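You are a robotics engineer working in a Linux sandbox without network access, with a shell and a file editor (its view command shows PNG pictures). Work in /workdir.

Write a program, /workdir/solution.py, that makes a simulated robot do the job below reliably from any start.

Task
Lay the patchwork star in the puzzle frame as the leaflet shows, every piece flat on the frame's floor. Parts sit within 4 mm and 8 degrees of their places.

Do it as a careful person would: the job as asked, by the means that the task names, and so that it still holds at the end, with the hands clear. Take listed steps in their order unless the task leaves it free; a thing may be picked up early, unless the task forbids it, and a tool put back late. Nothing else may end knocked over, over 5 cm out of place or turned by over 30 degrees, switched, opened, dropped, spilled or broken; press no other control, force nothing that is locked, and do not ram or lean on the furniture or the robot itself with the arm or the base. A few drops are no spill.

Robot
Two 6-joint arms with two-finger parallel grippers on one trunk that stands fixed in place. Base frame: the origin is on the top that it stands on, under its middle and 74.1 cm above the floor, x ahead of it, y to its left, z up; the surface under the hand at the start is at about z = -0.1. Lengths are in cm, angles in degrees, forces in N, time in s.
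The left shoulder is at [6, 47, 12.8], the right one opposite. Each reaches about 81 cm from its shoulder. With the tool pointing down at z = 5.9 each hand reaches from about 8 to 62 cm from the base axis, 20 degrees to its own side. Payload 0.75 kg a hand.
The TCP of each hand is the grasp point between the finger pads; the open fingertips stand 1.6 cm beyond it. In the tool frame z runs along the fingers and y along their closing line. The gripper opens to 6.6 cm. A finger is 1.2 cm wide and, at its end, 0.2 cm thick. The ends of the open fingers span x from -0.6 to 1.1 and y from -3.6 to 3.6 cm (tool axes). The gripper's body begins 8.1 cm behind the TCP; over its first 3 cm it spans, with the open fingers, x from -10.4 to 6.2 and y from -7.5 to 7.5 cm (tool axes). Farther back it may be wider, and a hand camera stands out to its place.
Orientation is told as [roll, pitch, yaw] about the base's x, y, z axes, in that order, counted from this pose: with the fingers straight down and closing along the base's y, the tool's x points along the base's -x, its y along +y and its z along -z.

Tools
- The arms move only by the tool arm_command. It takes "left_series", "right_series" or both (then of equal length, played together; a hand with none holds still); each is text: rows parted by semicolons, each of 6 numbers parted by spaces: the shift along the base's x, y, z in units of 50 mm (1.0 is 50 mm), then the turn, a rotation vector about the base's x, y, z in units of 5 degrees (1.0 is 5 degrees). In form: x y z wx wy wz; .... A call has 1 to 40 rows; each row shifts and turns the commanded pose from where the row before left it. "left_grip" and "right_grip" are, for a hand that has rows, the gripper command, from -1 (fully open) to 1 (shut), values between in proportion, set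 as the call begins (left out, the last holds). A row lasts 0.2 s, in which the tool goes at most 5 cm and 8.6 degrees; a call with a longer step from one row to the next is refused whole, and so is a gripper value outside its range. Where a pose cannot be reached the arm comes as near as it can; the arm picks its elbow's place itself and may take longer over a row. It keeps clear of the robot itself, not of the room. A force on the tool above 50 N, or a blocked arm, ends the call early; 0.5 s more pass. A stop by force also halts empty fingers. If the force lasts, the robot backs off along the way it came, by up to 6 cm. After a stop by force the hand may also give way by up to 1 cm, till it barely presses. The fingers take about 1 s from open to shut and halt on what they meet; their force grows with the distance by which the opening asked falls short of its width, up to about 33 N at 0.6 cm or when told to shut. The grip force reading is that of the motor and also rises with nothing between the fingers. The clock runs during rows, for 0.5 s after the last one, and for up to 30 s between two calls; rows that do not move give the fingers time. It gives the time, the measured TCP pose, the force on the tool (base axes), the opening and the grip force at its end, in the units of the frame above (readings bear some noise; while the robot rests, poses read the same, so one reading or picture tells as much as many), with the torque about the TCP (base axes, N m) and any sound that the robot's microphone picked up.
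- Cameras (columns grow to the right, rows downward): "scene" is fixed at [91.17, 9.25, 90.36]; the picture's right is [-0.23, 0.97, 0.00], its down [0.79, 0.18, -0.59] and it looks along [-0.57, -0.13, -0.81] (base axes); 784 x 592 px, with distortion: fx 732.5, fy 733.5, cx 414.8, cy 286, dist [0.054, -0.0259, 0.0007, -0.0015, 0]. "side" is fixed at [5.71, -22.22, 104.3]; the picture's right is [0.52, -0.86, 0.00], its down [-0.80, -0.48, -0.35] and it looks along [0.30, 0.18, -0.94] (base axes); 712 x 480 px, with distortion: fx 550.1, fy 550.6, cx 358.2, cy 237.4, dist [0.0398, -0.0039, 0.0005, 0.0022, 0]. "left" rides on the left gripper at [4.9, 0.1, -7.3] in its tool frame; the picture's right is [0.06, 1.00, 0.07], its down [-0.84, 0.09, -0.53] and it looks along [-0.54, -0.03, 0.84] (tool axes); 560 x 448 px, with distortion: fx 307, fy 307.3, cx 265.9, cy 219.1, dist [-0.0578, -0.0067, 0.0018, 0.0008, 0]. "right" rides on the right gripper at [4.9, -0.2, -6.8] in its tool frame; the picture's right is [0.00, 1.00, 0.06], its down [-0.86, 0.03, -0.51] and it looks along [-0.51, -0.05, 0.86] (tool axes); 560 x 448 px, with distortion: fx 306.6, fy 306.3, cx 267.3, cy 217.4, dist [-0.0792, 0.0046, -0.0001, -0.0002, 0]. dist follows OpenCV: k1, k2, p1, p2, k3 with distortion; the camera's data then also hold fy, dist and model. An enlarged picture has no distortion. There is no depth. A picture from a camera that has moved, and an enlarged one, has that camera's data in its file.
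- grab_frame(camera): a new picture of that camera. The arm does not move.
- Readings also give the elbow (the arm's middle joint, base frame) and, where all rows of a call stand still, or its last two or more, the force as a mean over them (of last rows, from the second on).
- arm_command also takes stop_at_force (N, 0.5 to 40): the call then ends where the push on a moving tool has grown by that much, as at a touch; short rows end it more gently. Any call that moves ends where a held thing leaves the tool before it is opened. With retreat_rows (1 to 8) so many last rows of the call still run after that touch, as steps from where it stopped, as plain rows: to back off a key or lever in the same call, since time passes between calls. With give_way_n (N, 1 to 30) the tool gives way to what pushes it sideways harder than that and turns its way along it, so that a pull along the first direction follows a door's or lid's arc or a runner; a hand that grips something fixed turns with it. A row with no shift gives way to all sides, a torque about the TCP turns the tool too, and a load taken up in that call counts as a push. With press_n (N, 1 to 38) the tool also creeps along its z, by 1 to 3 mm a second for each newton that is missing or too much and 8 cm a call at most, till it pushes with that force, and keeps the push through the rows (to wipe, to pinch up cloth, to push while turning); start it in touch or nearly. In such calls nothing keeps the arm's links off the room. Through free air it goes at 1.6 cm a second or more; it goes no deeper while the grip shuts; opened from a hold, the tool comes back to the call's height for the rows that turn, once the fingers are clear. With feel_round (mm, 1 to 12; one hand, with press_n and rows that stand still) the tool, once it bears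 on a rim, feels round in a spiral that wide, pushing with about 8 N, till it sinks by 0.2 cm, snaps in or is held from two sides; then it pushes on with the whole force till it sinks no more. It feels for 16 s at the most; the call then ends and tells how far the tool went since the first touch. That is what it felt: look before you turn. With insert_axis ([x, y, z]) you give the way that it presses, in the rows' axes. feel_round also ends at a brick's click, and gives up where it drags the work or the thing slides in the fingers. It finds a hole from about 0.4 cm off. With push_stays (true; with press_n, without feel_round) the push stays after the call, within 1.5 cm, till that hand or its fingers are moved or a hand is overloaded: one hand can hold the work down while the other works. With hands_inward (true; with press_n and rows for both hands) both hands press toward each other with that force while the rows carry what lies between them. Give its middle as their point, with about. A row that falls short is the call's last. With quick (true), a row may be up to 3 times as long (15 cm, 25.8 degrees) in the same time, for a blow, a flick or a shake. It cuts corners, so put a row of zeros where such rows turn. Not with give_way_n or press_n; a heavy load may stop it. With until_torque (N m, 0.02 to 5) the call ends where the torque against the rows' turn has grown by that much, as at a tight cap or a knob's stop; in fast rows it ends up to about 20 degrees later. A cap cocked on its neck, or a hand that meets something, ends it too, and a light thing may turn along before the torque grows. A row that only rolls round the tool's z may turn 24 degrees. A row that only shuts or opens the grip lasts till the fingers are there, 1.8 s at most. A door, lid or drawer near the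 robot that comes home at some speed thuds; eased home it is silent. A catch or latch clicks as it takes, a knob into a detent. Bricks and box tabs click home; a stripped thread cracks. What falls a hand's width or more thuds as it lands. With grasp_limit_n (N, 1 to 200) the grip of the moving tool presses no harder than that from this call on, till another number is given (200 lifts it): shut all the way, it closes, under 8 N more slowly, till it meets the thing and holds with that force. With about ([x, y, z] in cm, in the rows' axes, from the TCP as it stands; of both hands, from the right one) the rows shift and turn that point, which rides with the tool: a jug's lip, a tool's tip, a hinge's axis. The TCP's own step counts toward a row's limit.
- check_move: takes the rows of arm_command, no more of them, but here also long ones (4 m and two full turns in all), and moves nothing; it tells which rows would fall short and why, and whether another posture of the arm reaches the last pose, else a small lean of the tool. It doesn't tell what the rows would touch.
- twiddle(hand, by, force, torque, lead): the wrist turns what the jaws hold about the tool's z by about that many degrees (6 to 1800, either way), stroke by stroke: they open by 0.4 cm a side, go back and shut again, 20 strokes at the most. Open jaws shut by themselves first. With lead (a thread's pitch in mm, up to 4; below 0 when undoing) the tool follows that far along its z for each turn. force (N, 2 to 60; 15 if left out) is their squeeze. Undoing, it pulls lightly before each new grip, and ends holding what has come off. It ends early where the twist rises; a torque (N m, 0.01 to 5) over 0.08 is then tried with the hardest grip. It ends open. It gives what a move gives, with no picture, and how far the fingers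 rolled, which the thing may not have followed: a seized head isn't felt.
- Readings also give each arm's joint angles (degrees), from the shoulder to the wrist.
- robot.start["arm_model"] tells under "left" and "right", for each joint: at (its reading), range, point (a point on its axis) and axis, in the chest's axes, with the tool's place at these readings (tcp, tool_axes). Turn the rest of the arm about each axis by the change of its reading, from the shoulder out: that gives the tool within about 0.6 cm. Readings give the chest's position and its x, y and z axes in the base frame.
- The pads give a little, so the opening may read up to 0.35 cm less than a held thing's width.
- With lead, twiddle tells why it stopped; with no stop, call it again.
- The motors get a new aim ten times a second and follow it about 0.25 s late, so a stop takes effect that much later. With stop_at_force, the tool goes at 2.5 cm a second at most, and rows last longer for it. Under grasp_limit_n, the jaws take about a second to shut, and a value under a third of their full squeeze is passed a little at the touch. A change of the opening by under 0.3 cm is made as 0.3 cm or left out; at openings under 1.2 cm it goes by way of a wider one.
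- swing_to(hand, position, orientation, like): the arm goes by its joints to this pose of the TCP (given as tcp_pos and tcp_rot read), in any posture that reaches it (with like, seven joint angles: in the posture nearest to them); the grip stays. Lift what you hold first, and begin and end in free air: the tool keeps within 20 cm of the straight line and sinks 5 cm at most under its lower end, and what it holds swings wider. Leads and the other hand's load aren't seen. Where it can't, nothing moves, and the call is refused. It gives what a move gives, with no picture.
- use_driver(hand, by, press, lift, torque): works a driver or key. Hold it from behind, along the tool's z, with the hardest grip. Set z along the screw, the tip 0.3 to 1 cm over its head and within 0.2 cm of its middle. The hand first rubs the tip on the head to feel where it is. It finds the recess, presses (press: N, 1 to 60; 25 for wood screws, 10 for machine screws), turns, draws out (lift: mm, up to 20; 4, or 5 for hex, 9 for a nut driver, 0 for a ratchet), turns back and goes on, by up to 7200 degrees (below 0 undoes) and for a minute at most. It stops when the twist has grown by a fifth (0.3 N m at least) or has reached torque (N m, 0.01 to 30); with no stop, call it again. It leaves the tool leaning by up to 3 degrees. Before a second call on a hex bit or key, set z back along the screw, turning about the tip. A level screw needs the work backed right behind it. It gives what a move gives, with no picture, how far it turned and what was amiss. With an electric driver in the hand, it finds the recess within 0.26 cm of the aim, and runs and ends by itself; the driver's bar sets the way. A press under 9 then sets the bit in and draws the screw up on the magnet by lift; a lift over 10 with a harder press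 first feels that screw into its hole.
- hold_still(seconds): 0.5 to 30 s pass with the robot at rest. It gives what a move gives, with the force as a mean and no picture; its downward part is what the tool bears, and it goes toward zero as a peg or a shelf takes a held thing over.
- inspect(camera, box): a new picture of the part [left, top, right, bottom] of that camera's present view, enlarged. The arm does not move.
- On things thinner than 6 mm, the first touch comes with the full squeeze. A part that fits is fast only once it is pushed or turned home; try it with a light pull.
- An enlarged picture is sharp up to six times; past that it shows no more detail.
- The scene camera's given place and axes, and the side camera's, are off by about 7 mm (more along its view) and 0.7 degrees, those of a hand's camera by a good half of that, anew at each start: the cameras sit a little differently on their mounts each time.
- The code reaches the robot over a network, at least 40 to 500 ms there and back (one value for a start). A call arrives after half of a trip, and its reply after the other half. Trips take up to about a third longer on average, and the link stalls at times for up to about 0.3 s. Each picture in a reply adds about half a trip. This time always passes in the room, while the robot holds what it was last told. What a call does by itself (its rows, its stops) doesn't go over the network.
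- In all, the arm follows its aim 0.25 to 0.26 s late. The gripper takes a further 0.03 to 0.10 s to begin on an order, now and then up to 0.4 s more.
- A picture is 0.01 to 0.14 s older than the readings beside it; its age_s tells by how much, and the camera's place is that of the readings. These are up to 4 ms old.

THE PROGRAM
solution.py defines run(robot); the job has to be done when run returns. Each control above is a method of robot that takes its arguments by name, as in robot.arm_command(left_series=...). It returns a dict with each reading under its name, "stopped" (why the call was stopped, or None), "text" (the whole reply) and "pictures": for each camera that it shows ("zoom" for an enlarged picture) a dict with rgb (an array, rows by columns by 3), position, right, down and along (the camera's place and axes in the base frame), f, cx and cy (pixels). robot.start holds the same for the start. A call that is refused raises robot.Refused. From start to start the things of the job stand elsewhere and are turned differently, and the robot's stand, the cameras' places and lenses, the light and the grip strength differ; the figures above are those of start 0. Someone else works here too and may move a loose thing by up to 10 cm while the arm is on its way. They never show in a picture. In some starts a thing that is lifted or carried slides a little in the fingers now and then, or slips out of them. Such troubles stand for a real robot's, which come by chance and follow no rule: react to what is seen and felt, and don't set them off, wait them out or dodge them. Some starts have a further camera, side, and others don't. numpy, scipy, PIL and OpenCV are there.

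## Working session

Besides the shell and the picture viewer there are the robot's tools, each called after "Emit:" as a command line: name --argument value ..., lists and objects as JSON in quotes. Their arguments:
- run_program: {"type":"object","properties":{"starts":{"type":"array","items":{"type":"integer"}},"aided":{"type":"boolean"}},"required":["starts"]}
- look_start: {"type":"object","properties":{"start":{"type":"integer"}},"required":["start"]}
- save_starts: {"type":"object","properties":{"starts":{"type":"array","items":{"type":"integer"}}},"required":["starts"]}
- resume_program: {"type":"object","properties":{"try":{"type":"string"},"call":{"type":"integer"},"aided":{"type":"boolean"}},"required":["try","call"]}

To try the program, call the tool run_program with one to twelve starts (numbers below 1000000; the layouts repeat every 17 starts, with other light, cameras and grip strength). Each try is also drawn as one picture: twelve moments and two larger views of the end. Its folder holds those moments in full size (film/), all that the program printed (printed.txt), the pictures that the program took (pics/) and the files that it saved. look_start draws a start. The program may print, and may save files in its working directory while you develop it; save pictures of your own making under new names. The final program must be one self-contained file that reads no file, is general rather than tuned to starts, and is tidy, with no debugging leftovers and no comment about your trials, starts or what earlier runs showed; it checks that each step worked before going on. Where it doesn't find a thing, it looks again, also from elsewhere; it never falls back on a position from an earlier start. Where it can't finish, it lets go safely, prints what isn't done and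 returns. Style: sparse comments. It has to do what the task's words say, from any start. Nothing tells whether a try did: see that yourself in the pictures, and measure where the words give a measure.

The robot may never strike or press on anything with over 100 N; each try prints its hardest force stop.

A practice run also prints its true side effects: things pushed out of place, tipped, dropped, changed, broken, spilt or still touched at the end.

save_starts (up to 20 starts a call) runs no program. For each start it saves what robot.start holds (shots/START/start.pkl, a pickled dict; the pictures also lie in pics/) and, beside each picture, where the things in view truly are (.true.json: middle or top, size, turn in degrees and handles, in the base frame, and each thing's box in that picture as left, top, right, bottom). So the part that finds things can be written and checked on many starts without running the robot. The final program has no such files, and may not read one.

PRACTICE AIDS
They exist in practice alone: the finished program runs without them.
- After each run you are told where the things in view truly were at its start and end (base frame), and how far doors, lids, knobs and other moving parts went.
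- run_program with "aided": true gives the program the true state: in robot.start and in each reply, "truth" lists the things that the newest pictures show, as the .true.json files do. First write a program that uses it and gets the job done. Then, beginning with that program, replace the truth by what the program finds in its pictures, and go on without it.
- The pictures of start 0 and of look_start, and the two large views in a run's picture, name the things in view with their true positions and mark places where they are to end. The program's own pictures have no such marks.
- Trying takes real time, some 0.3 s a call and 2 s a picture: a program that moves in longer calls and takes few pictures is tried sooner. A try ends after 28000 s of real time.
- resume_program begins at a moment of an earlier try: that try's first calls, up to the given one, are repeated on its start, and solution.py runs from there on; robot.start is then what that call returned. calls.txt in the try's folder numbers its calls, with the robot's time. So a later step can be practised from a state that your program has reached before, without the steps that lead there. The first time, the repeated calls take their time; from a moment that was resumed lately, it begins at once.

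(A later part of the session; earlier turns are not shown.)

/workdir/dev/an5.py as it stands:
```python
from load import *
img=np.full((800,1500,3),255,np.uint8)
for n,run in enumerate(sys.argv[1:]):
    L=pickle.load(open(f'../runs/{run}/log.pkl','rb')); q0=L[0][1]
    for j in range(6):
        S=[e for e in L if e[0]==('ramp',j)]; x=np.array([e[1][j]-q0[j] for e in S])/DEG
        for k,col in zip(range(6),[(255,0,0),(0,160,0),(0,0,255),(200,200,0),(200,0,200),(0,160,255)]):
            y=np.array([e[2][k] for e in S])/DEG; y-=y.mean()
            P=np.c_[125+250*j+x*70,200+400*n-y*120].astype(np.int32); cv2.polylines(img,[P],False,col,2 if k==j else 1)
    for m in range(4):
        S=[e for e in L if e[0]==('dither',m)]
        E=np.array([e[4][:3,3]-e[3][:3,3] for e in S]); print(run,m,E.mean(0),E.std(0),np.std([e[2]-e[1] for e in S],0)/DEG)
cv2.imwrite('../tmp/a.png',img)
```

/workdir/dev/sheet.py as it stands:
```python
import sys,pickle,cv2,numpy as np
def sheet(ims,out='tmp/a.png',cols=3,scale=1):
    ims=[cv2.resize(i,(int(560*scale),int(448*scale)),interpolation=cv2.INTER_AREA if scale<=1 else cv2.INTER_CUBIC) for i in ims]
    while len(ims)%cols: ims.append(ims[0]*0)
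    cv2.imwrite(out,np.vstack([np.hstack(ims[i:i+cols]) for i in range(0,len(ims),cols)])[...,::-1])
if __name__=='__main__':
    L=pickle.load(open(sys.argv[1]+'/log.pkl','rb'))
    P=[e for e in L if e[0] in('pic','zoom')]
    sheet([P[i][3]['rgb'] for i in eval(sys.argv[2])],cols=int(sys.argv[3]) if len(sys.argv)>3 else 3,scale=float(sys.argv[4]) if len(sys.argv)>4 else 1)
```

Emit:
run_program --starts '[4,0]' --aided true

```text
start 4: the program crashed; ended at 301 s after 269 calls; force stops 0; side effects: none; picture: runs/009_start4/film.png
truly, at the start (base frame, cm): puzzle frame middle [35.9, 0.0, 0.7], turned -86.0 degrees; large square middle [43.6, -23.1, 1.5], turned 81.0 degrees; red triangle middle [23.4, 34.7, 1.5], turned -57.0 degrees; red triangle middle [47.7, -34.6, 1.5], turned -76.0 degrees; red triangle middle [43.2, 19.3, 1.5], turned -131.0 degrees; red triangle middle [48.8, -37.2, 1.5], turned 110.0 degrees; blue triangle middle [28.5, 20.1, 1.5], turned 4.0 degrees; blue triangle middle [33.7, 39.2, 1.5], turned 11.0 degrees; blue triangle middle [34.0, 31.8, 1.5], turned 44.0 degrees; blue triangle middle [42.0, 31.3, 1.5], turned 41.0 degrees; large triangle middle [13.3, -21.1, 1.0], turned 144.0 degrees; large triangle middle [26.2, -40.3, 1.5], turned 144.0 degrees; large triangle middle [36.3, -25.9, 1.5], turned -43.0 degrees; large triangle middle [34.0, -40.2, 1.5], turned -170.0 degrees; small square middle [10.2, 12.9, 1.0], turned -70.0 degrees; small square middle [32.4, 22.8, 1.5], turned 59.0 degrees
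truly, at the end (base frame, cm): puzzle frame middle [35.9, 0.0, 0.7], turned -86.0 degrees; large square middle [43.6, -23.1, 1.5], turned 81.0 degrees; red triangle middle [23.4, 34.7, 1.5], turned -57.0 degrees; red triangle middle [47.7, -34.6, 1.5], turned -76.0 degrees; red triangle middle [43.2, 19.3, 1.5], turned -131.0 degrees; red triangle middle [48.8, -37.2, 1.5], turned 110.0 degrees; blue triangle middle [28.5, 20.1, 1.5], turned 4.0 degrees; blue triangle middle [33.7, 39.2, 1.5], turned 11.0 degrees; blue triangle middle [34.0, 31.8, 1.5], turned 44.0 degrees; blue triangle middle [42.0, 31.3, 1.5], turned 41.0 degrees; large triangle middle [13.3, -21.1, 1.0], turned 144.0 degrees; large triangle middle [26.2, -40.3, 1.5], turned 144.0 degrees; large triangle middle [36.3, -25.9, 1.5], turned -43.0 degrees; large triangle middle [34.0, -40.2, 1.5], turned -170.0 degrees; small square middle [10.2, 12.9, 1.0], turned -70.0 degrees; small square middle [32.4, 22.8, 1.5], turned 59.0 degrees
Traceback (most recent call last):
  File "solution.py", line 31, in run
    send(line(g,2)+[g+a*d for a in amp],('dither',mode))
    ~~~~^^^^^^^^^^^^^^^^^^^^^^^^^^^^^^^^^^^^^^^^^^^^^^^^
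  File "solution.py", line 14, in send
    r=robot.arm_command(right_series=';'.join(rows+['0 0 0 0 0 0']*still))
Refused: row 4 steps farther than a row can; nothing moved

start 0: the program crashed; ended at 333 s after 269 calls; force stops 0; side effects: none; picture: runs/009_start0/film.png
truly, at the start (base frame, cm): puzzle frame middle [35.3, 1.4, 1.0], turned -97.0 degrees; large square middle [45.9, -27.1, 1.7], turned 55.0 degrees; red triangle middle [40.6, 36.1, 1.7], turned -97.0 degrees; red triangle middle [39.1, 30.1, 1.7], turned 160.0 degrees; red triangle middle [50.4, 20.6, 1.7], turned -95.0 degrees; red triangle middle [41.1, -40.2, 1.7], turned -83.0 degrees; blue triangle middle [30.4, 21.7, 1.7], turned 140.0 degrees; blue triangle middle [30.3, 37.2, 1.7], turned -35.0 degrees; blue triangle middle [47.7, 28.2, 1.7], turned -120.0 degrees; blue triangle middle [49.8, -35.1, 1.7], turned -115.0 degrees; large triangle middle [29.6, -21.4, 1.7], turned 141.0 degrees; large triangle middle [14.2, -23.8, 1.2], turned -40.0 degrees; large triangle middle [34.6, -24.4, 1.7], turned 76.0 degrees; large triangle middle [34.2, -37.1, 1.7], turned 175.0 degrees; small square middle [14.3, 24.9, 1.2], turned 13.0 degrees; small square middle [42.1, 20.6, 1.7], turned -152.0 degrees
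truly, at the end (base frame, cm): puzzle frame middle [44.4, 0.1, 1.0], turned -96.0 degrees; large square middle [45.9, -27.1, 1.7], turned 55.0 degrees; red triangle middle [40.6, 36.1, 1.7], turned -97.0 degrees; red triangle middle [39.1, 30.1, 1.7], turned 160.0 degrees; red triangle middle [50.4, 20.6, 1.7], turned -95.0 degrees; red triangle middle [41.1, -40.2, 1.7], turned -83.0 degrees; blue triangle middle [30.4, 21.7, 1.7], turned 140.0 degrees; blue triangle middle [30.3, 37.2, 1.7], turned -35.0 degrees; blue triangle middle [47.7, 28.2, 1.7], turned -120.0 degrees; blue triangle middle [49.8, -35.1, 1.7], turned -115.0 degrees; large triangle middle [29.6, -21.4, 1.7], turned 141.0 degrees; large triangle middle [14.2, -23.8, 1.2], turned -40.0 degrees; large triangle middle [34.6, -24.4, 1.7], turned 76.0 degrees; large triangle middle [34.2, -37.1, 1.7], turned 175.0 degrees; small square middle [14.3, 24.9, 1.2], turned 13.0 degrees; small square middle [42.1, 20.6, 1.7], turned -152.0 degrees
Traceback (most recent call last):
  File "solution.py", line 31, in run
    send(line(g,2)+[g+a*d for a in amp],('dither',mode))
    ~~~~^^^^^^^^^^^^^^^^^^^^^^^^^^^^^^^^^^^^^^^^^^^^^^^^
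  File "solution.py", line 14, in send
    r=robot.arm_command(right_series=';'.join(rows+['0 0 0 0 0 0']*still))
Refused: row 4 steps farther than a row can; nothing moved
```

```bash
cd /workdir/dev; python an5.py 009_start4 009_start0
```

```text
Traceback (most recent call last):
  File "/workdir/dev/an5.py", line 4, in <module>
    L=pickle.load(open(f'../runs/{run}/log.pkl','rb')); q0=L[0][1]
                  ~~~~^^^^^^^^^^^^^^^^^^^^^^^^^^^^^^^
FileNotFoundError: [Errno 2] No such file or directory: '../runs/009_start4/log.pkl'
```

View /workdir/tmp/a.png

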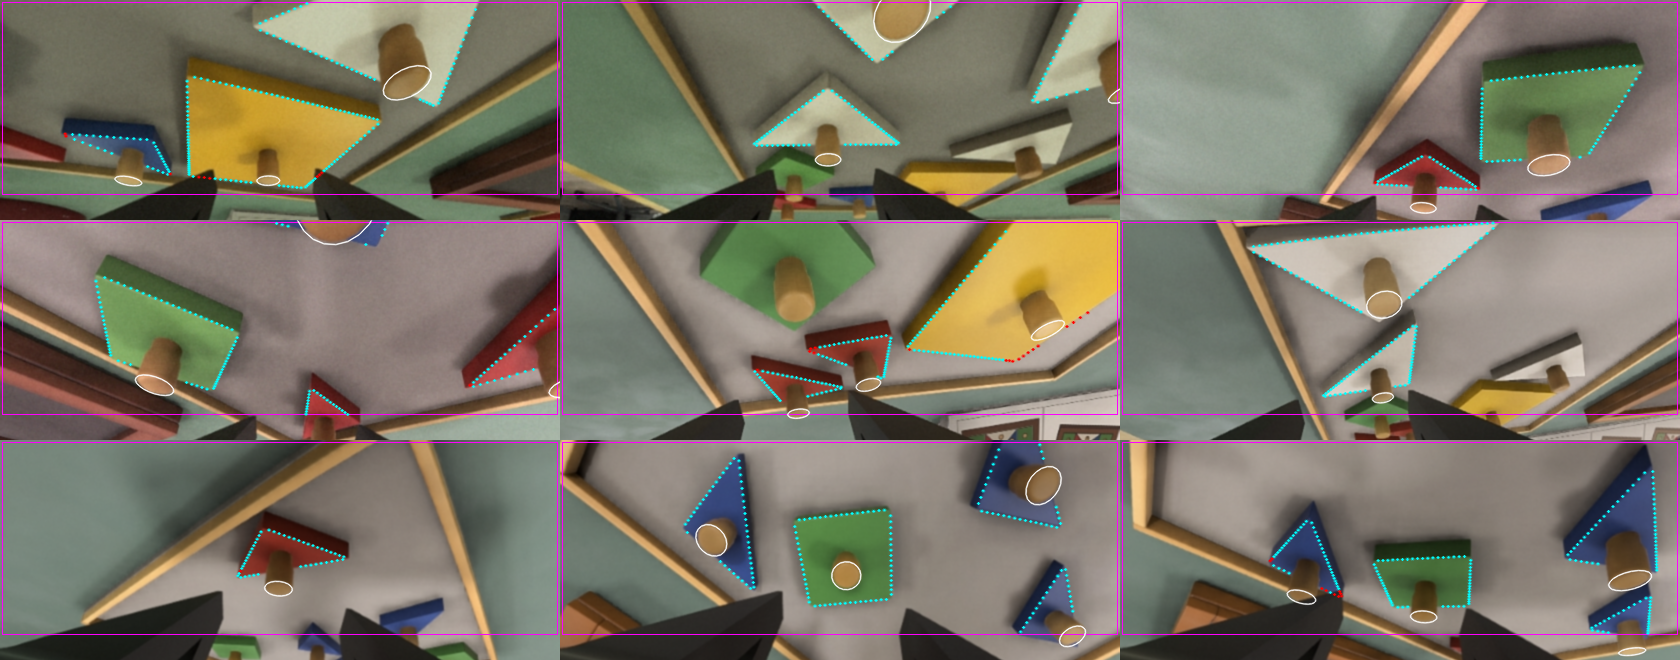

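```bash
cd /workdir && ls -la . src dev runs shots | head -120 && cat src/a_geo.py
```

```text
.:
total 40
drwxr-xr-x  9 agent agent 4096 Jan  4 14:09 .
drwxr-xr-x 22 root  root  4096 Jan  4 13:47 ..
drwxr-xr-x  3 agent agent 4096 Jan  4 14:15 dev
drwxr-xr-x  2 agent agent 4096 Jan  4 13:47 pics
drwxr-xr-x 23 agent agent 4096 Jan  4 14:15 runs
drwxr-xr-x 22 agent agent 4096 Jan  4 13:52 shots
-rw-r--r--  1 agent agent 1572 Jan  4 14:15 solution.py
drwxr-xr-x  2 agent agent 4096 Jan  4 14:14 src
drwxr-xr-x  3 agent agent 4096 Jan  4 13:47 start0
drwxr-xr-x  2 agent agent 4096 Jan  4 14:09 tmp

dev:
total 60
drwxr-xr-x 3 agent agent 4096 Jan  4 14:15 .
drwxr-xr-x 9 agent agent 4096 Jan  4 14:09 ..
drwxr-xr-x 2 agent agent 4096 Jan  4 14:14 __pycache__
-rw-r--r-- 1 agent agent  581 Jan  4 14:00 an1.py
-rw-r--r-- 1 agent agent 1292 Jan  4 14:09 an2.py
-rw-r--r-- 1 agent agent  737 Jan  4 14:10 an3.py
-rw-r--r-- 1 agent agent 2431 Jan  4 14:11 an4.py
-rw-r--r-- 1 agent agent  788 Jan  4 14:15 an5.py
-rw-r--r-- 1 agent agent 1873 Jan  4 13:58 base.py
-rw-r--r-- 1 agent agent 2796 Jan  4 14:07 colors.py
-rw-r--r-- 1 agent agent 3020 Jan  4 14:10 fing.py
-rw-r--r-- 1 agent agent 1194 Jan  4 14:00 kin.py
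-rw-r--r-- 1 agent agent 1583 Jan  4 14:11 load.py
-rw-r--r-- 1 agent agent 1286 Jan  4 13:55 montage.py
-rw-r--r-- 1 agent agent  637 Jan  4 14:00 sheet.py

runs:
total 92
drwxr-xr-x 23 agent agent 4096 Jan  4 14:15 .
drwxr-xr-x  9 agent agent 4096 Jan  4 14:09 ..
drwxr-xr-x  3 agent agent 4096 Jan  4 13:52 002_start1
drwxr-xr-x  4 agent agent 4096 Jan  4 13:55 003_start0
drwxr-xr-x  4 agent agent 4096 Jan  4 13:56 004_start0
drwxr-xr-x  4 agent agent 4096 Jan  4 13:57 004_start1
drwxr-xr-x  4 agent agent 4096 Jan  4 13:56 004_start10
drwxr-xr-x  4 agent agent 4096 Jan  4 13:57 004_start11
drwxr-xr-x  4 agent agent 4096 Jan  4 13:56 004_start2
drwxr-xr-x  4 agent agent 4096 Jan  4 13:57 004_start3
drwxr-xr-x  4 agent agent 4096 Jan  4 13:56 004_start4
drwxr-xr-x  4 agent agent 4096 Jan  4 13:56 004_start5
drwxr-xr-x  4 agent agent 4096 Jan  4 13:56 004_start6
drwxr-xr-x  4 agent agent 4096 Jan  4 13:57 004_start7
drwxr-xr-x  4 agent agent 4096 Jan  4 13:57 004_start8
drwxr-xr-x  4 agent agent 4096 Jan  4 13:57 004_start9
drwxr-xr-x  4 agent agent 4096 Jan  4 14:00 005_start0
drwxr-xr-x  4 agent agent 4096 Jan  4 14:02 006_start0
drwxr-xr-x  4 agent agent 4096 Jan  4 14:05 007_start2
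drwxr-xr-x  4 agent agent 4096 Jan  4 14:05 007_start4
drwxr-xr-x  4 agent agent 4096 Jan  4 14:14 008_start4
drwxr-xr-x  4 agent agent 4096 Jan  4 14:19 009_start0
drwxr-xr-x  4 agent agent 4096 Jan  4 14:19 009_start4

shots:
total 88
drwxr-xr-x 22 agent agent 4096 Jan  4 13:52 .
drwxr-xr-x  9 agent agent 4096 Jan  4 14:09 ..
drwxr-xr-x  3 agent agent 4096 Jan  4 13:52 0
drwxr-xr-x  3 agent agent 4096 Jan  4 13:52 1
drwxr-xr-x  3 agent agent 4096 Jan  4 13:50 10
drwxr-xr-x  3 agent agent 4096 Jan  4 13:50 11
drwxr-xr-x  3 agent agent 4096 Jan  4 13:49 12
drwxr-xr-x  3 agent agent 4096 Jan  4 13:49 13
drwxr-xr-x  3 agent agent 4096 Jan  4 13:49 14
drwxr-xr-x  3 agent agent 4096 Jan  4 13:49 15
drwxr-xr-x  3 agent agent 4096 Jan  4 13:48 16
drwxr-xr-x  3 agent agent 4096 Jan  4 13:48 17
drwxr-xr-x  3 agent agent 4096 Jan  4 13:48 18
drwxr-xr-x  3 agent agent 4096 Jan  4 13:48 19
drwxr-xr-x  3 agent agent 4096 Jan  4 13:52 2
drwxr-xr-x  3 agent agent 4096 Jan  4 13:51 3
drwxr-xr-x  3 agent agent 4096 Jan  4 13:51 4
drwxr-xr-x  3 agent agent 4096 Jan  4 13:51 5
drwxr-xr-x  3 agent agent 4096 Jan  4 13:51 6
drwxr-xr-x  3 agent agent 4096 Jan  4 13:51 7
drwxr-xr-x  3 agent agent 4096 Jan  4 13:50 8
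drwxr-xr-x  3 agent agent 4096 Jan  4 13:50 9

src:
total 28
drwxr-xr-x 2 agent agent  4096 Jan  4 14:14 .
drwxr-xr-x 9 agent agent  4096 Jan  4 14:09 ..
-rw-r--r-- 1 agent agent  3436 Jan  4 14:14 a_geo.py
-rw-r--r-- 1 agent agent 10481 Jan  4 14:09 b_vis.py
-rw-r--r-- 1 agent agent  2425 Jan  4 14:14 d_arm.py
"""Lays the patchwork star in its frame, guided by the hand cameras. Lengths in cm, angles in radians."""
import cv2
import numpy as np
from scipy import ndimage
from scipy.spatial.transform import Rotation

DEG = np.pi / 180
UP = np.array([0.0, 0.0, 1.0])
TOOL_DOWN = np.diag([-1.0, 1.0, -1.0])

# The puzzle's proportions, in cells of its 4 x 4 grid.
INSET = 0.0073
THICKNESS = 0.2
KNOB_HEIGHT = 0.42
KNOB_RADIUS = 0.138
FRAME_OUTER = 2.411
FRAME_INNER = 2.02
FRAME_HEIGHT = 0.489
FRAME_DEPTH = 0.156


def turn(vector):
    return cv2.Rodrigues(np.asarray(vector, float))[0]


def turn_of(matrix):
    return Rotation.from_matrix(matrix[:3, :3]).as_rotvec()


def pose(position=(0, 0, 0), rotation=None):
    result = np.eye(4)
    result[:3, 3] = position
    if rotation is not None:
        result[:3, :3] = rotation
    return result


def flat(x, y, z, yaw):
    return pose((x, y, z), turn(UP * yaw))


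def inverse(p):
    return pose(-p[:3, :3].T @ p[:3, 3], p[:3, :3].T)


def apply(p, points):
    return np.asarray(points, float) @ p[:3, :3].T + p[:3, 3]


def shifted(p, shift):
    return pose(p[:3, 3] + shift, p[:3, :3])


def nudge(step):
    return pose(step[:3], turn(step[3:]))


def yaw_of(p):
    return np.arctan2(p[1, 0] - p[0, 1], p[0, 0] + p[1, 1])


def tilt_of(p):
    return np.arccos(np.clip(p[2, 2], -1, 1))


def wrap(angle, period=2 * np.pi):
    return (angle + period / 2) % period - period / 2


def norm(v):
    return np.linalg.norm(v, axis=-1)


def unit(v):
    return v / (norm(v)[..., None] + 1e-12)


def raised(points, z=0.0):
    return np.c_[points, np.full(len(points), z)]


def square(half):
    return half * np.array([[-1.0, -1], [1, -1], [1, 1], [-1, 1]])


def triangle(leg):
    return (leg - INSET * (2 + 2 ** 0.5)) * np.array([[-1.0, -1], [2, -1], [-1, 2]]) / 3


def circle(radius, count=10):
    angles = np.arange(count) * 2 * np.pi / count
    return radius * np.c_[np.cos(angles), np.sin(angles)]


def sides(polygon):
    """Outward normals and offsets of an anticlockwise convex polygon."""
    normals = unit(np.roll(polygon, -1, 0) - polygon) @ np.array([[0.0, -1], [1, 0]])
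    return normals, (normals * polygon).sum(1)


def gap_between(a, b):
    """Widest separation of two convex polygons across one of their sides; negative if they overlap."""
    return max(((q @ n.T).min(0) - d).max() for q, (n, d) in ((a, sides(b)), (b, sides(a))))


OUTLINES = {"green": square(0.5 - INSET), "white": triangle(2 ** 0.5), "red": triangle(1),
            "blue": triangle(1), "yellow": square(1 - INSET), "frame": square(FRAME_OUTER)}
WALLS = [np.array([[-FRAME_OUTER, FRAME_INNER], [FRAME_OUTER, FRAME_INNER], [FRAME_OUTER, FRAME_OUTER],
                   [-FRAME_OUTER, FRAME_OUTER]]) @ turn(UP * k * np.pi / 2)[:2, :2].T for k in range(4)]


class Body:
    """A piece or the frame; its pose is that of the middle of its top face."""

    def __init__(self, kind, place):
        self.kind = kind
        self.pose = place
        self.outline = OUTLINES[kind]
        self.period = np.pi / 2 if len(self.outline) == 4 else 2 * np.pi

    def loops(self):
        return [self.outline, square(FRAME_INNER)[::-1]] if self.kind == "frame" else [self.outline]

    def prisms(self):
        if self.kind == "frame":
            return [(wall, -FRAME_HEIGHT, 0) for wall in WALLS]
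        return [(self.outline, -THICKNESS, 0), (circle(KNOB_RADIUS * 1.05), 0, KNOB_HEIGHT)]
```

```bash
cd /workdir && cat src/b_vis.py && cat src/d_arm.py && cat dev/load.py
```

```text
# Hue, its tolerance and least saturation of each colour, in white-balanced log colour.
COLOURS = {"green": (140, 26, 0.13), "red": (26, 30, 0.2), "blue": (249, 35, 0.14),
           "yellow": (77, 18, 0.24), "frame": (52, 36, 0.08), "knob": (69, 18, 0.14)}
TO_OPPONENT = np.array([[1 / 3, 1 / 3, 1 / 3], [0.7071, -0.7071, 0], [0.4082, 0.4082, -0.8165]], np.float32).T


def ramp(value, low, high):
    return np.clip((value - low) / (high - low), 0, 1)


def opponent(rgb):
    """Log brightness, red-green and yellow-blue."""
    return np.log(rgb + 6) @ TO_OPPONENT


def likeness(colour, kind):
    saturation = np.hypot(colour[..., 1], colour[..., 2])
    if kind == "white":
        return ramp(saturation, 0.2, 0.1)
    hue, tolerance, least = COLOURS[kind]
    off = np.abs(wrap(np.arctan2(colour[..., 2], colour[..., 1]) - hue * DEG)) / DEG
    return ramp(off, 1.3 * tolerance, 0.7 * tolerance) * ramp(saturation, 0.7 * least, 1.3 * least)


def sample(image, pixels):
    grid = np.asarray(pixels, np.float32).reshape(-1, pixels.shape[-2], 2)
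    found = cv2.remap(image, grid, None, cv2.INTER_LINEAR, borderMode=cv2.BORDER_REPLICATE)
    return found.reshape(pixels.shape[:-1] + image.shape[2:])


class View:
    """A picture with its lens, the camera's estimated pose and a mask of the usable pixels."""

    def __init__(self, picture, grey=(0, 0, 0)):
        self.rgb = cv2.GaussianBlur(picture["rgb"].astype(np.float32), (0, 0), 0.7)
        self.grey = np.array(grey, np.float32)
        self.focal = np.array([picture["f"], picture.get("fy", picture["f"])])
        self.centre = np.array([picture["cx"], picture["cy"]])
        self.dist = np.array(picture.get("dist", np.zeros(5)), float)
        axes = np.array([picture["right"], picture["down"], picture["along"]]).T
        self.pose = pose(picture["position"], Rotation.from_matrix(axes).as_matrix())
        self.clear = np.zeros(self.rgb.shape[:2], np.float32)
        self.clear[2:-2, 2:-2] = 1

    def colours(self, rgb=None):
        return opponent(self.rgb if rgb is None else rgb) - self.grey

    def project(self, points):
        local = apply(inverse(self.pose), points)
        x, y = np.moveaxis(np.clip(local[..., :2] / np.maximum(local[..., 2:], 1e-3), -30, 30), -1, 0)
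        k1, k2, p1, p2, k3 = self.dist
        r2 = np.minimum(x * x + y * y, 2.6)
        radial = 1 + r2 * (k1 + r2 * (k2 + r2 * k3)) + 2 * np.clip(p1 * y + p2 * x, -0.01, 0.01)
        return np.stack([x * radial + p2 * r2, y * radial + p1 * r2], -1) * self.focal + self.centre

    def rays(self, pixels):
        points = ((np.asarray(pixels, float) - self.centre) / self.focal).reshape(-1, 1, 2)
        return raised(cv2.undistortPoints(points, np.eye(3), self.dist)[:, 0], 1) @ self.pose[:3, :3].T

    def on_level(self, pixels, z):
        rays, eye = self.rays(pixels), self.pose[:3, 3]
        return eye + rays * ((z - eye[2]) / np.minimum(rays[:, 2:], -1e-3))

    def shows(self, points):
        return sample(self.clear, self.project(points)) > 0.99


def hidden(view, points, body, cell, margin, knob_only=False):
    """Which points lie behind the body."""
    into = inverse(body.pose)
    eye, ends = apply(into, view.pose[:3, 3]) / cell, apply(into, points) / cell
    result = np.zeros(len(points), bool)
    for polygon, low, high in body.prisms():
        if knob_only and high <= 0:
            continue
        normals, offsets = sides(polygon)
        normals = np.vstack([raised(normals), UP, -UP])
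        offsets = np.r_[offsets + margin, high + margin if high > 0 else -0.03, -low]
        room, rate = offsets - normals @ eye, (ends - eye) @ normals.T
        reach = room / np.where(np.abs(rate) < 1e-9, 1e-9, rate)
        result |= np.where(rate < 0, reach, 0).max(1) < np.minimum(np.where(rate >= 0, reach, 1).min(1), 1)
    return result


class Edges:
    """The places where a picture shows the outline of a body's top face, near where it is expected."""

    def __init__(self, view, body, others, cell, reach):
        self.body = body
        self.local, along, self.side = self._outline_points(view, cell)
        points = apply(body.pose, self.local * cell)
        keep = view.shows(points)
        for other in others:
            if keep.any():
                keep &= ~hidden(view, points, other, cell, 0.025, other is body)
        self.share = keep.mean()
        self.local, self.side, along, points = self.local[keep], self.side[keep], along[keep], points[keep]
        self.count = len(points)
        self.good = np.zeros(self.count, bool)
        if not self.count:
            return
        axes = body.pose[:3, :3]
        self.pixels = view.project(points)
        tangents = unit(view.project(points + 0.02 * along @ axes.T) - self.pixels)
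        self.normals = tangents @ np.array([[0.0, 1], [-1, 0]])
        flank = ((view.project(points - axes[:, 2] * THICKNESS * cell) - self.pixels) * self.normals).sum(1)
        self._search(view, tangents, flank, reach)

    def _outline_points(self, view, cell):
        local, along, side = [], [], []
        for loop in self.body.loops():
            for a, b in zip(raised(loop), raised(np.roll(loop, -1, 0))):
                distance = norm(apply(self.body.pose, (a + b) / 2 * cell) - view.pose[:3, 3])
                count = int(np.clip(norm(b - a) * cell * view.focal[0] / distance / 5, 8, 70))
                trim = 0.06 / norm(b - a)
                local.append(a + np.linspace(trim, 1 - trim, count)[:, None] * (b - a))
                along.append(np.tile(unit(b - a), (count, 1)))
                side.append(np.full(count, len(side)))
        return np.vstack(local), np.vstack(along), np.concatenate(side)

    def _search(self, view, tangents, flank, reach):
        kind = self.body.kind
        steps = np.arange(-reach - 4, reach + 5)
        line = self.pixels[:, None] + steps[:, None] * self.normals[:, None]
        rgb = sum(sample(view.rgb, line + s * tangents[:, None]) for s in (-1.5, 0, 1.5)) / 3
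        colour = view.colours(rgb)
        like, light = likeness(colour, kind), colour[..., 0]
        change = norm(np.roll(rgb, -1, 1) - np.roll(rgb, 1, 1))
        before, after = np.roll(change, 1, 1), np.roll(change, -1, 1)
        inner_like, inner_light = np.roll(like, 3, 1), np.roll(light, 2, 1)
        outer_like, outer_light = np.roll(like, -3, 1), np.roll(light, -2, 1)
        own = light[(like > 0.5) & (steps < max(-1, reach - 8))]
        top = np.percentile(own, 85 if kind == "white" else 60) if own.size else 5.0
        darker = ramp(inner_light - outer_light, 0, 0.08)
        leaves = np.maximum(darker, ramp(inner_like - outer_like, 0.1, 0.5))
        if kind == "white":
            bright = ramp(inner_light - top, -0.45, -0.15)
        else:
            bright = ramp(inner_light - top, -0.75, -0.2)
            own_flank = 1 if kind == "frame" else 0.3 + 0.7 * outer_like
            leaves = np.where(flank[:, None] > 5, darker * own_flank, leaves)
        strength = change / (rgb.mean(-1) + 25)
        score = np.tanh(strength / 0.25) * (strength > 0.035) * inner_like * bright * leaves
        score *= (change >= before) & (change > after) & (np.abs(steps) <= reach)
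        self.score = score * (sample(view.clear, line) > 0.99)
        self.offset = steps + np.clip(0.5 * (before - after) / (before + after - 2 * change - 1e-6), -0.5, 0.5)

    def residuals(self, view, cell, width):
        """Distances to the best edges, their weights and their derivatives by the points' places."""
        points = apply(self.body.pose, self.local * cell)
        here = view.project(points)
        slope = np.stack([((view.project(points + 1e-3 * axis) - here) * self.normals).sum(1) / 1e-3
                          for axis in np.eye(3)], 1)
        miss = self.offset - ((here - self.pixels) * self.normals).sum(1)[:, None]
        merit = self.score / (1 + (miss / width) ** 2) ** 2
        best = np.arange(self.count), merit.argmax(1)
        self.miss = miss[best]
        self.good = (np.abs(self.miss) < 1.5) & (self.score[best] > 0.05)
        return self.miss, merit[best], slope, points

    def support(self):
        return self.good.mean() if self.count else 0.0


def fit(view, bodies, cell, camera_spread, spreads=None, reach=(20, 5), cell_spread=0.0, pivot=None):
    """Moves the camera and the bodies, within the given spreads, onto the edges in the picture.

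    A spread is a matrix whose columns are the likely shifts and turns: the camera's in the world's axes about
    the pivot, a body's in its own axes. Returns the edges of each body, the cell size and the camera's covariance.
    """
    pivot = np.mean([b.pose[:3, 3] for b in bodies], 0) if pivot is None else pivot
    spreads = spreads or {}
    columns, size = {}, 7
    for body, spread in spreads.items():
        columns[body] = slice(size, size + spread.shape[1])
        size += spread.shape[1]
    total, edges, normal = np.zeros(size), {}, np.eye(size)
    for span in reach:
        edges = {b: Edges(view, b, bodies, cell, span) for b in bodies}
        for width in np.geomspace(1.5 * span, max(1.5, span / 6), 7):
            normal, pull = np.eye(size), -total
            for body, edge in edges.items():
                if not edge.count:
                    continue
                miss, weight, slope, points = edge.residuals(view, cell, width)
                own = slope @ body.pose[:3, :3]
                rows = np.zeros((edge.count, size))
                rows[:, :6] = -np.c_[slope, np.cross(points - pivot, slope)] @ camera_spread
                rows[:, 6] = (own * edge.local).sum(1) * cell_spread
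                if body in spreads:
                    rows[:, columns[body]] = np.c_[own, np.cross(edge.local * cell, own)] @ spreads[body]
                weighted = rows.T * weight / (1 + (width / 3) ** 2)
                normal += weighted @ rows
                pull += weighted @ miss
            step = np.linalg.solve(normal, pull)
            total += step
            view.pose = pose(pivot) @ nudge(camera_spread @ step[:6]) @ pose(-pivot) @ view.pose
            cell += step[6] * cell_spread
            for body, spread in spreads.items():
                body.pose = body.pose @ nudge(spread @ step[columns[body]])
    return edges, cell, camera_spread @ np.linalg.inv(normal)[:6, :6] @ camera_spread.T


def spread_of(across, height, tilt, yaw):
    return np.diag([across, across, height, tilt * DEG, tilt * DEG, yaw * DEG])


def about_x(angle):
    return turn((angle, 0, 0))


def about_y(angle):
    return turn((0, angle, 0))


def tool_axes(yaw, lean=0.0):
    """Fingers down, closing across the yaw direction and leaning along it."""
    return turn(UP * yaw) @ about_y(-lean) @ TOOL_DOWN


class Chain:
    """Closed-form kinematics of waist, shoulder, elbow and a three-axis wrist."""

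    JOINTS = [0, 1, 3, 4, 5, 6]

    def __init__(self, model, chest):
        at = np.radians(model["at"])[self.JOINTS]
        points, axes = np.array(model["point"])[self.JOINTS], np.array(model["axis"])[self.JOINTS]
        tool = Rotation.from_matrix(np.array(model["tool_axes"]).T).as_matrix()
        upper, fore = points[2] - points[1], points[4] - points[2]
        heading = np.arctan2(-axes[1, 0], axes[1, 1])
        outward = turn(UP * heading)[:, 0]
        dips = [np.arctan2(-link[2], link @ outward) for link in (upper, fore)]
        self.range = np.radians(model["range"])[self.JOINTS]
        self.shoulder = points[1] + chest
        self.links = norm(upper), norm(fore)
        self.hand = tool.T @ (model["tcp"] - points[4])
        self.signs = np.sign([axes[0, 2], 1, 1, axes[3] @ fore, 1, axes[5] @ tool[:, 2]])
        self.zero = np.r_[[heading, dips[0], dips[1] - dips[0]] - (self.signs * at)[:3], 0, 0, 0]
        self.flange = np.eye(3)
        self.flange = self.forward(at)[:3, :3].T @ tool

    def forward(self, joints):
        a = self.signs * joints + self.zero
        upper = turn(UP * a[0]) @ about_y(a[1])
        fore = upper @ about_y(a[2])
        tool = fore @ about_x(a[3]) @ about_y(a[4]) @ about_x(a[5]) @ self.flange
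        return pose(self.shoulder + upper[:, 0] * self.links[0] + fore[:, 0] * self.links[1] + tool @ self.hand, tool)

    def joints(self, tool):
        wrist = apply(tool, -self.hand) - self.shoulder
        a, b = self.links
        bend = np.arccos(np.clip((wrist @ wrist - a * a - b * b) / (2 * a * b), -1, 1))
        heading = np.arctan2(wrist[1], wrist[0])
        dip = np.arctan2(-wrist[2], norm(wrist[:2])) - np.arctan2(b * np.sin(bend), a + b * np.cos(bend))
        rest = (turn(UP * heading) @ about_y(dip + bend)).T @ tool[:3, :3] @ self.flange.T
        angles = [heading, dip, bend, np.arctan2(rest[1, 0], -rest[2, 0]), np.arccos(np.clip(rest[0, 0], -1, 1)),
                  np.arctan2(rest[0, 1], rest[0, 2])]
        return wrap((angles - self.zero) * self.signs)


import glob,pickle,sys
for f in sorted(glob.glob('/workdir/src/*.py')): exec(compile(open(f).read(),f,'exec'))
np.set_printoptions(precision=2,suppress=True,linewidth=200)
from sheet import sheet
def draw(view,edges,cell,text=''):
    im=np.clip(view.rgb,0,255).astype(np.uint8).copy()
    m=(view.clear>0.5).astype(np.uint8); im[(m-cv2.erode(m,np.ones((3,3))))>0]=(255,0,255)
    for b,e in edges.items():
        if e is not None and e.count:
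            for p,g in zip(view.project(apply(b.pose,e.local*cell)),e.good):
                cv2.circle(im,tuple(int(v) for v in np.round(p*16)),14,(0,255,255) if g else (255,0,0),-1,cv2.LINE_AA,4)
    cv2.putText(im,text,(5,im.shape[0]-8),0,0.55,(255,255,0),1,cv2.LINE_AA)
    return im
def tcp(r,h): return pose(r[h+'_tcp_pos'],Rotation.from_euler('xyz',r[h+'_tcp_rot'],degrees=True).as_matrix()@TOOL_DOWN)
def greyof(pics):
    c=np.vstack([opponent(cv2.resize(p['rgb'],None,fx=.25,fy=.25,interpolation=cv2.INTER_AREA).astype(np.float32)).reshape(-1,3) for p in pics]); c=c[c[:,0]>4]
    g=np.array([.07,.1])
    for _ in range(30): w=np.exp(-(((c[:,1:]-g)/[.03,.06])**2).sum(1)/2); g=w@c[:,1:]/w.sum()
    return np.r_[0,g]
KIND={'puzzle frame':'frame','large square':'yellow','small square':'green','large triangle':'white','red triangle':'red','blue triangle':'blue'}
def truth_body(t):
    k=KIND[t['name']]; z0,z1=t['foot_top_z']; P=flat(*t['centre'][:2],z1 if k=='frame' else z0+(z1-z0)*THICKNESS/(THICKNESS+KNOB_HEIGHT),t['yaw']*DEG)
    if 'tri' in t['name']: P=P@pose([-t['size'][0]/6,-t['size'][0]/6,0])
    return Body(k,P)
```

```bash
cd /workdir && cat solution.py && cat dev/base.py && cat dev/an5.py && cat dev/fing.py
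```

```text
import sys,os; sys.path.insert(0,'/workdir/dev')
from load import *
def run(robot):
    r=robot.start; h='right'; log=[]
    C=Chain(r['arm_model'][h],np.array(r['chest position'])); 
    cmd=pose(r[h+'_tcp_pos'],TOOL_DOWN)
    robot.arm_command(left_series=';'.join(['0 .8 0 0 0 0']*5))
    def send(qs,tag,still=0):
        nonlocal cmd,r
        rows=[]
        for q in qs:
            p=C.forward(q)
            rows.append(' '.join('%.5f'%v for v in np.r_[(p[:3,3]-cmd[:3,3])/5,turn_of(p@inverse(cmd))/DEG/5])); cmd=p
        r=robot.arm_command(right_series=';'.join(rows+['0 0 0 0 0 0']*still))
        log.append((tag,q,C.joints(tcp(r,h)),cmd,tcp(r,h),r))
    def line(q,n):
        q0=C.joints(cmd); return [q0+(q-q0)*t for t in np.linspace(0,1,n+1)[1:]]
    rng=np.random.default_rng(0)
    q=C.joints(pose([40,0,9],tool_axes(55*DEG,20*DEG))); send(line(q,22),'at')
    for j in range(6):
        for k in list(range(1,14))+list(range(12,-14,-1))+[-6,0]:
            send([q+np.eye(6)[j]*k*.12*DEG],('ramp',j))
    d=np.array([.45,.9,.65,.4,.4,.5])*DEG
    for mode in range(4):
        for i in range(10):
            g=C.joints(shifted(C.forward(q),rng.normal(size=3)*.4))
            if mode==0: amp=[1.5,-1.4,1.3,-1.2,1.1,-1,.9,-.8,.7,-.6,.5,-.3,0]
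            if mode==1: amp=np.repeat([1.4,-1.25,1.1,-.95,.8,-.65,.5,0],2)
            if mode==2: amp=np.linspace(2.4,0,25)*(-1)**np.arange(25)
            if mode==3: amp=[.5,1,1,1,0,-.5,-1,-1,-1,0]
            send(line(g,2)+[g+a*d for a in amp],('dither',mode))
    pickle.dump(log,open('log.pkl','wb'))
import numpy as np, pickle, cv2
from scipy.spatial.transform import Rotation as Rot
DOWN=np.diag([-1.,1,-1])
def rz(a): return Rot.from_euler('z',a,degrees=True).as_matrix()
def ry(a): return Rot.from_euler('y',a,degrees=True).as_matrix()
def tool(yaw,lean=0): return rz(yaw)@ry(-lean)@DOWN
class Bot:
    def __init__(s,robot):
        s.r=robot; s.last=robot.start; s.log=[('start',robot.start)]
        s.cmd={h:s.pose(h) for h in ('left','right')}
    def pose(s,h):
        return np.array(s.last[h+'_tcp_pos']),Rot.from_euler('xyz',s.last[h+'_tcp_rot'],degrees=True).as_matrix()@DOWN
    def go(s,h,p=None,R=None,speed=3.,grip=None,still=0,n=None,**kw):
        p0,R0=s.cmd[h]
        p=p0 if p is None else np.array(p,float); R=R0 if R is None else R
        d=p-p0; w=Rot.from_matrix(R@R0.T).as_rotvec(degrees=True)
        n=n or int(max(1,np.ceil(np.linalg.norm(d)/speed),np.ceil(np.linalg.norm(w)/8)))
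        row=' '.join(f'{v:.5f}' for v in np.r_[d/5/n,w/5/n])
        a={h+'_series':';'.join([row]*n+['0 0 0 0 0 0']*still)}
        if grip is not None: a[h+'_grip']=grip
        s.last=s.r.arm_command(**a,**kw); s.cmd[h]=(p,R)
        s.log.append(('move',h,p,R,s.last))
        q,Q=s.pose(h)
        print(h[0],'cmd',np.round(p,2),'err',np.round(q-p,2),np.round(Rot.from_matrix(Q@R.T).as_rotvec(degrees=True),1),s.last[h+'_joint angles'],'F',s.last[h+'_wrist_force'],s.last[h+'_opening'],s.last[h+'_grasp_force'],s.last['stopped'])
        return s.last
    def snap(s,c,tag=''):
        r=s.r.grab_frame(camera=c); s.log.append(('pic',c,tag,r['pictures'][c],s.last,r.get('truth'))); return r['pictures'][c]
    def zoom(s,c,box,tag=''):
        r=s.r.inspect(camera=c,box=[int(b) for b in box]); s.log.append(('zoom',c,tag,r['pictures']['zoom'],s.last,r.get('truth'))); return r['pictures']['zoom']
    def save(s): pickle.dump(s.log,open('log.pkl','wb'))
from load import *
img=np.full((800,1500,3),255,np.uint8)
for n,run in enumerate(sys.argv[1:]):
    L=pickle.load(open(f'../runs/{run}/log.pkl','rb')); q0=L[0][1]
    for j in range(6):
        S=[e for e in L if e[0]==('ramp',j)]; x=np.array([e[1][j]-q0[j] for e in S])/DEG
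        for k,col in zip(range(6),[(255,0,0),(0,160,0),(0,0,255),(200,200,0),(200,0,200),(0,160,255)]):
            y=np.array([e[2][k] for e in S])/DEG; y-=y.mean()
            P=np.c_[125+250*j+x*70,200+400*n-y*120].astype(np.int32); cv2.polylines(img,[P],False,col,2 if k==j else 1)
    for m in range(4):
        S=[e for e in L if e[0]==('dither',m)]
        E=np.array([e[4][:3,3]-e[3][:3,3] for e in S]); print(run,m,E.mean(0),E.std(0),np.std([e[2]-e[1] for e in S],0)/DEG)
cv2.imwrite('../tmp/a.png',img)
from load import *
from scipy.optimize import least_squares, minimize
S=[]
for s in range(20):
    d=pickle.load(open(f'../shots/{s}/start.pkl','rb'))
    for h in('left','right'):
        v=View(d['pictures'][h]); v.pose=inverse(tcp(d,h))@v.pose; S.append([v,d[h+'_opening'],v.pose.copy(),len(S)])
for run,h,i in(('006_start0','right',1),('007_start2','left',4),('007_start2','right',5),('007_start4','left',8),('007_start4','right',9)):
    L=pickle.load(open(f'../runs/{run}/log.pkl','rb'))
    P=[e for e in L if e[0]=='pic' and e[1]==h and e[2] in('piece','above','shut')][:2]
    for e in P:
        v=View(e[3]); v.pose=inverse(tcp(e[4],h))@v.pose; S.append([v,e[4][h+'_opening'],v.pose.copy(),i]); print(e[4][h+'_opening'],v.pose[:3,3]-S[i][2][:3,3],end=';')
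def model(m): return np.array([[m[0],m[1],-1.5],[m[2],m[3],1.6],[m[2],0,1.6],[m[4],0,1.6],[m[5],m[6],-2.]])
def outline(v,o,M,t):
    out=[];nn=[]
    for sg in(-1,1):
        P=M*[1,sg,1]+[0,sg*o/2,0]-t
        for a,b,n in zip(P[:-1],P[1:],(14,2,6,14)):
            X=a+np.linspace(.12,.88,n)[:,None]*(b-a); p=v.project(X); tg=unit(v.project(X+.01*(b-a))-p)
            out.append(p); nn.append(sg*tg@np.array([[0.,1],[-1,0]]))
    return np.vstack(out),np.vstack(nn)
m=np.array([1.2,1.8,.5,.15,-.5,-1.0,0]); T=np.zeros((40,3))
for it in range(4):
    meas=[]
    for v,o,c,i in S:
        Lg=np.log(np.clip(v.rgb.max(-1),35,110))
        if it<2 and o>6:
            for sg in(8,3):
                B=cv2.GaussianBlur(Lg,(0,0),sg)
                def f(t):
                    p,n=outline(v,o,model(m),t); return -(sample(B,p+sg*n)-sample(B,p-sg*n)).mean()+.02*t@t
                T[i]=minimize(f,T[i],method='Nelder-Mead',options=dict(initial_simplex=T[i]+np.r_[np.zeros((1,3)),np.eye(3)*.2],xatol=.01,fatol=1e-3)).x
        p,n=outline(v,o,model(m),T[i]); W=(20,10,5,3)[it]; k=np.arange(-W,W+.1,.25)
        I=np.clip(v.rgb.max(-1),0,110 if it<2 else 255)
        g=sample(I,p[:,None]+(k+1)[:,None]*n[:,None])-sample(I,p[:,None]+(k-1)[:,None]*n[:,None])
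        meas.append((p+k[g.argmax(1)][:,None]*n,g.max(1)>12))
    def res(x):
        TT=x[7:].reshape(-1,3); r=[]
        for (v,o,c,i),(q,ok) in zip(S,meas):
            p,n=outline(v,o,model(x[:7]),TT[i]); r.append(((q-p)*n).sum(1)*ok)
        return np.r_[np.concatenate(r),x[7:]/.25,x[6]*100]
    from scipy.sparse import lil_matrix
    sp=np.zeros((len(S)*72+121,127)); sp[:len(S)*72,:7]=1; sp[-1,6]=1; sp[-121:-1,7:]=np.eye(120)
    for j,s in enumerate(S): sp[j*72:j*72+72,7+3*s[3]:10+3*s[3]]=1
    r=least_squares(res,np.r_[m,T.ravel()],loss='soft_l1',f_scale=1,jac_sparsity=sp,max_nfev=25); m=r.x[:7]; T=r.x[7:].reshape(-1,3)
    print('\n',m,np.percentile(np.abs(r.fun[:-121]),[50,90]),T.mean(0),T.std(0))
print(T[[1,4,5,8,9]])
ims=[]
for v,o,c,i in [S[j] for j in(2,11,20,41,42,47)]:
    im=v.rgb.astype(np.uint8).copy()
    for p in outline(v,o,model(m),T[i])[0]: cv2.circle(im,tuple(int(a) for a in p.round()),1,(255,0,0),-1)
    ims.append(im)
sheet(ims,'../tmp/a.png',scale=.8)
```

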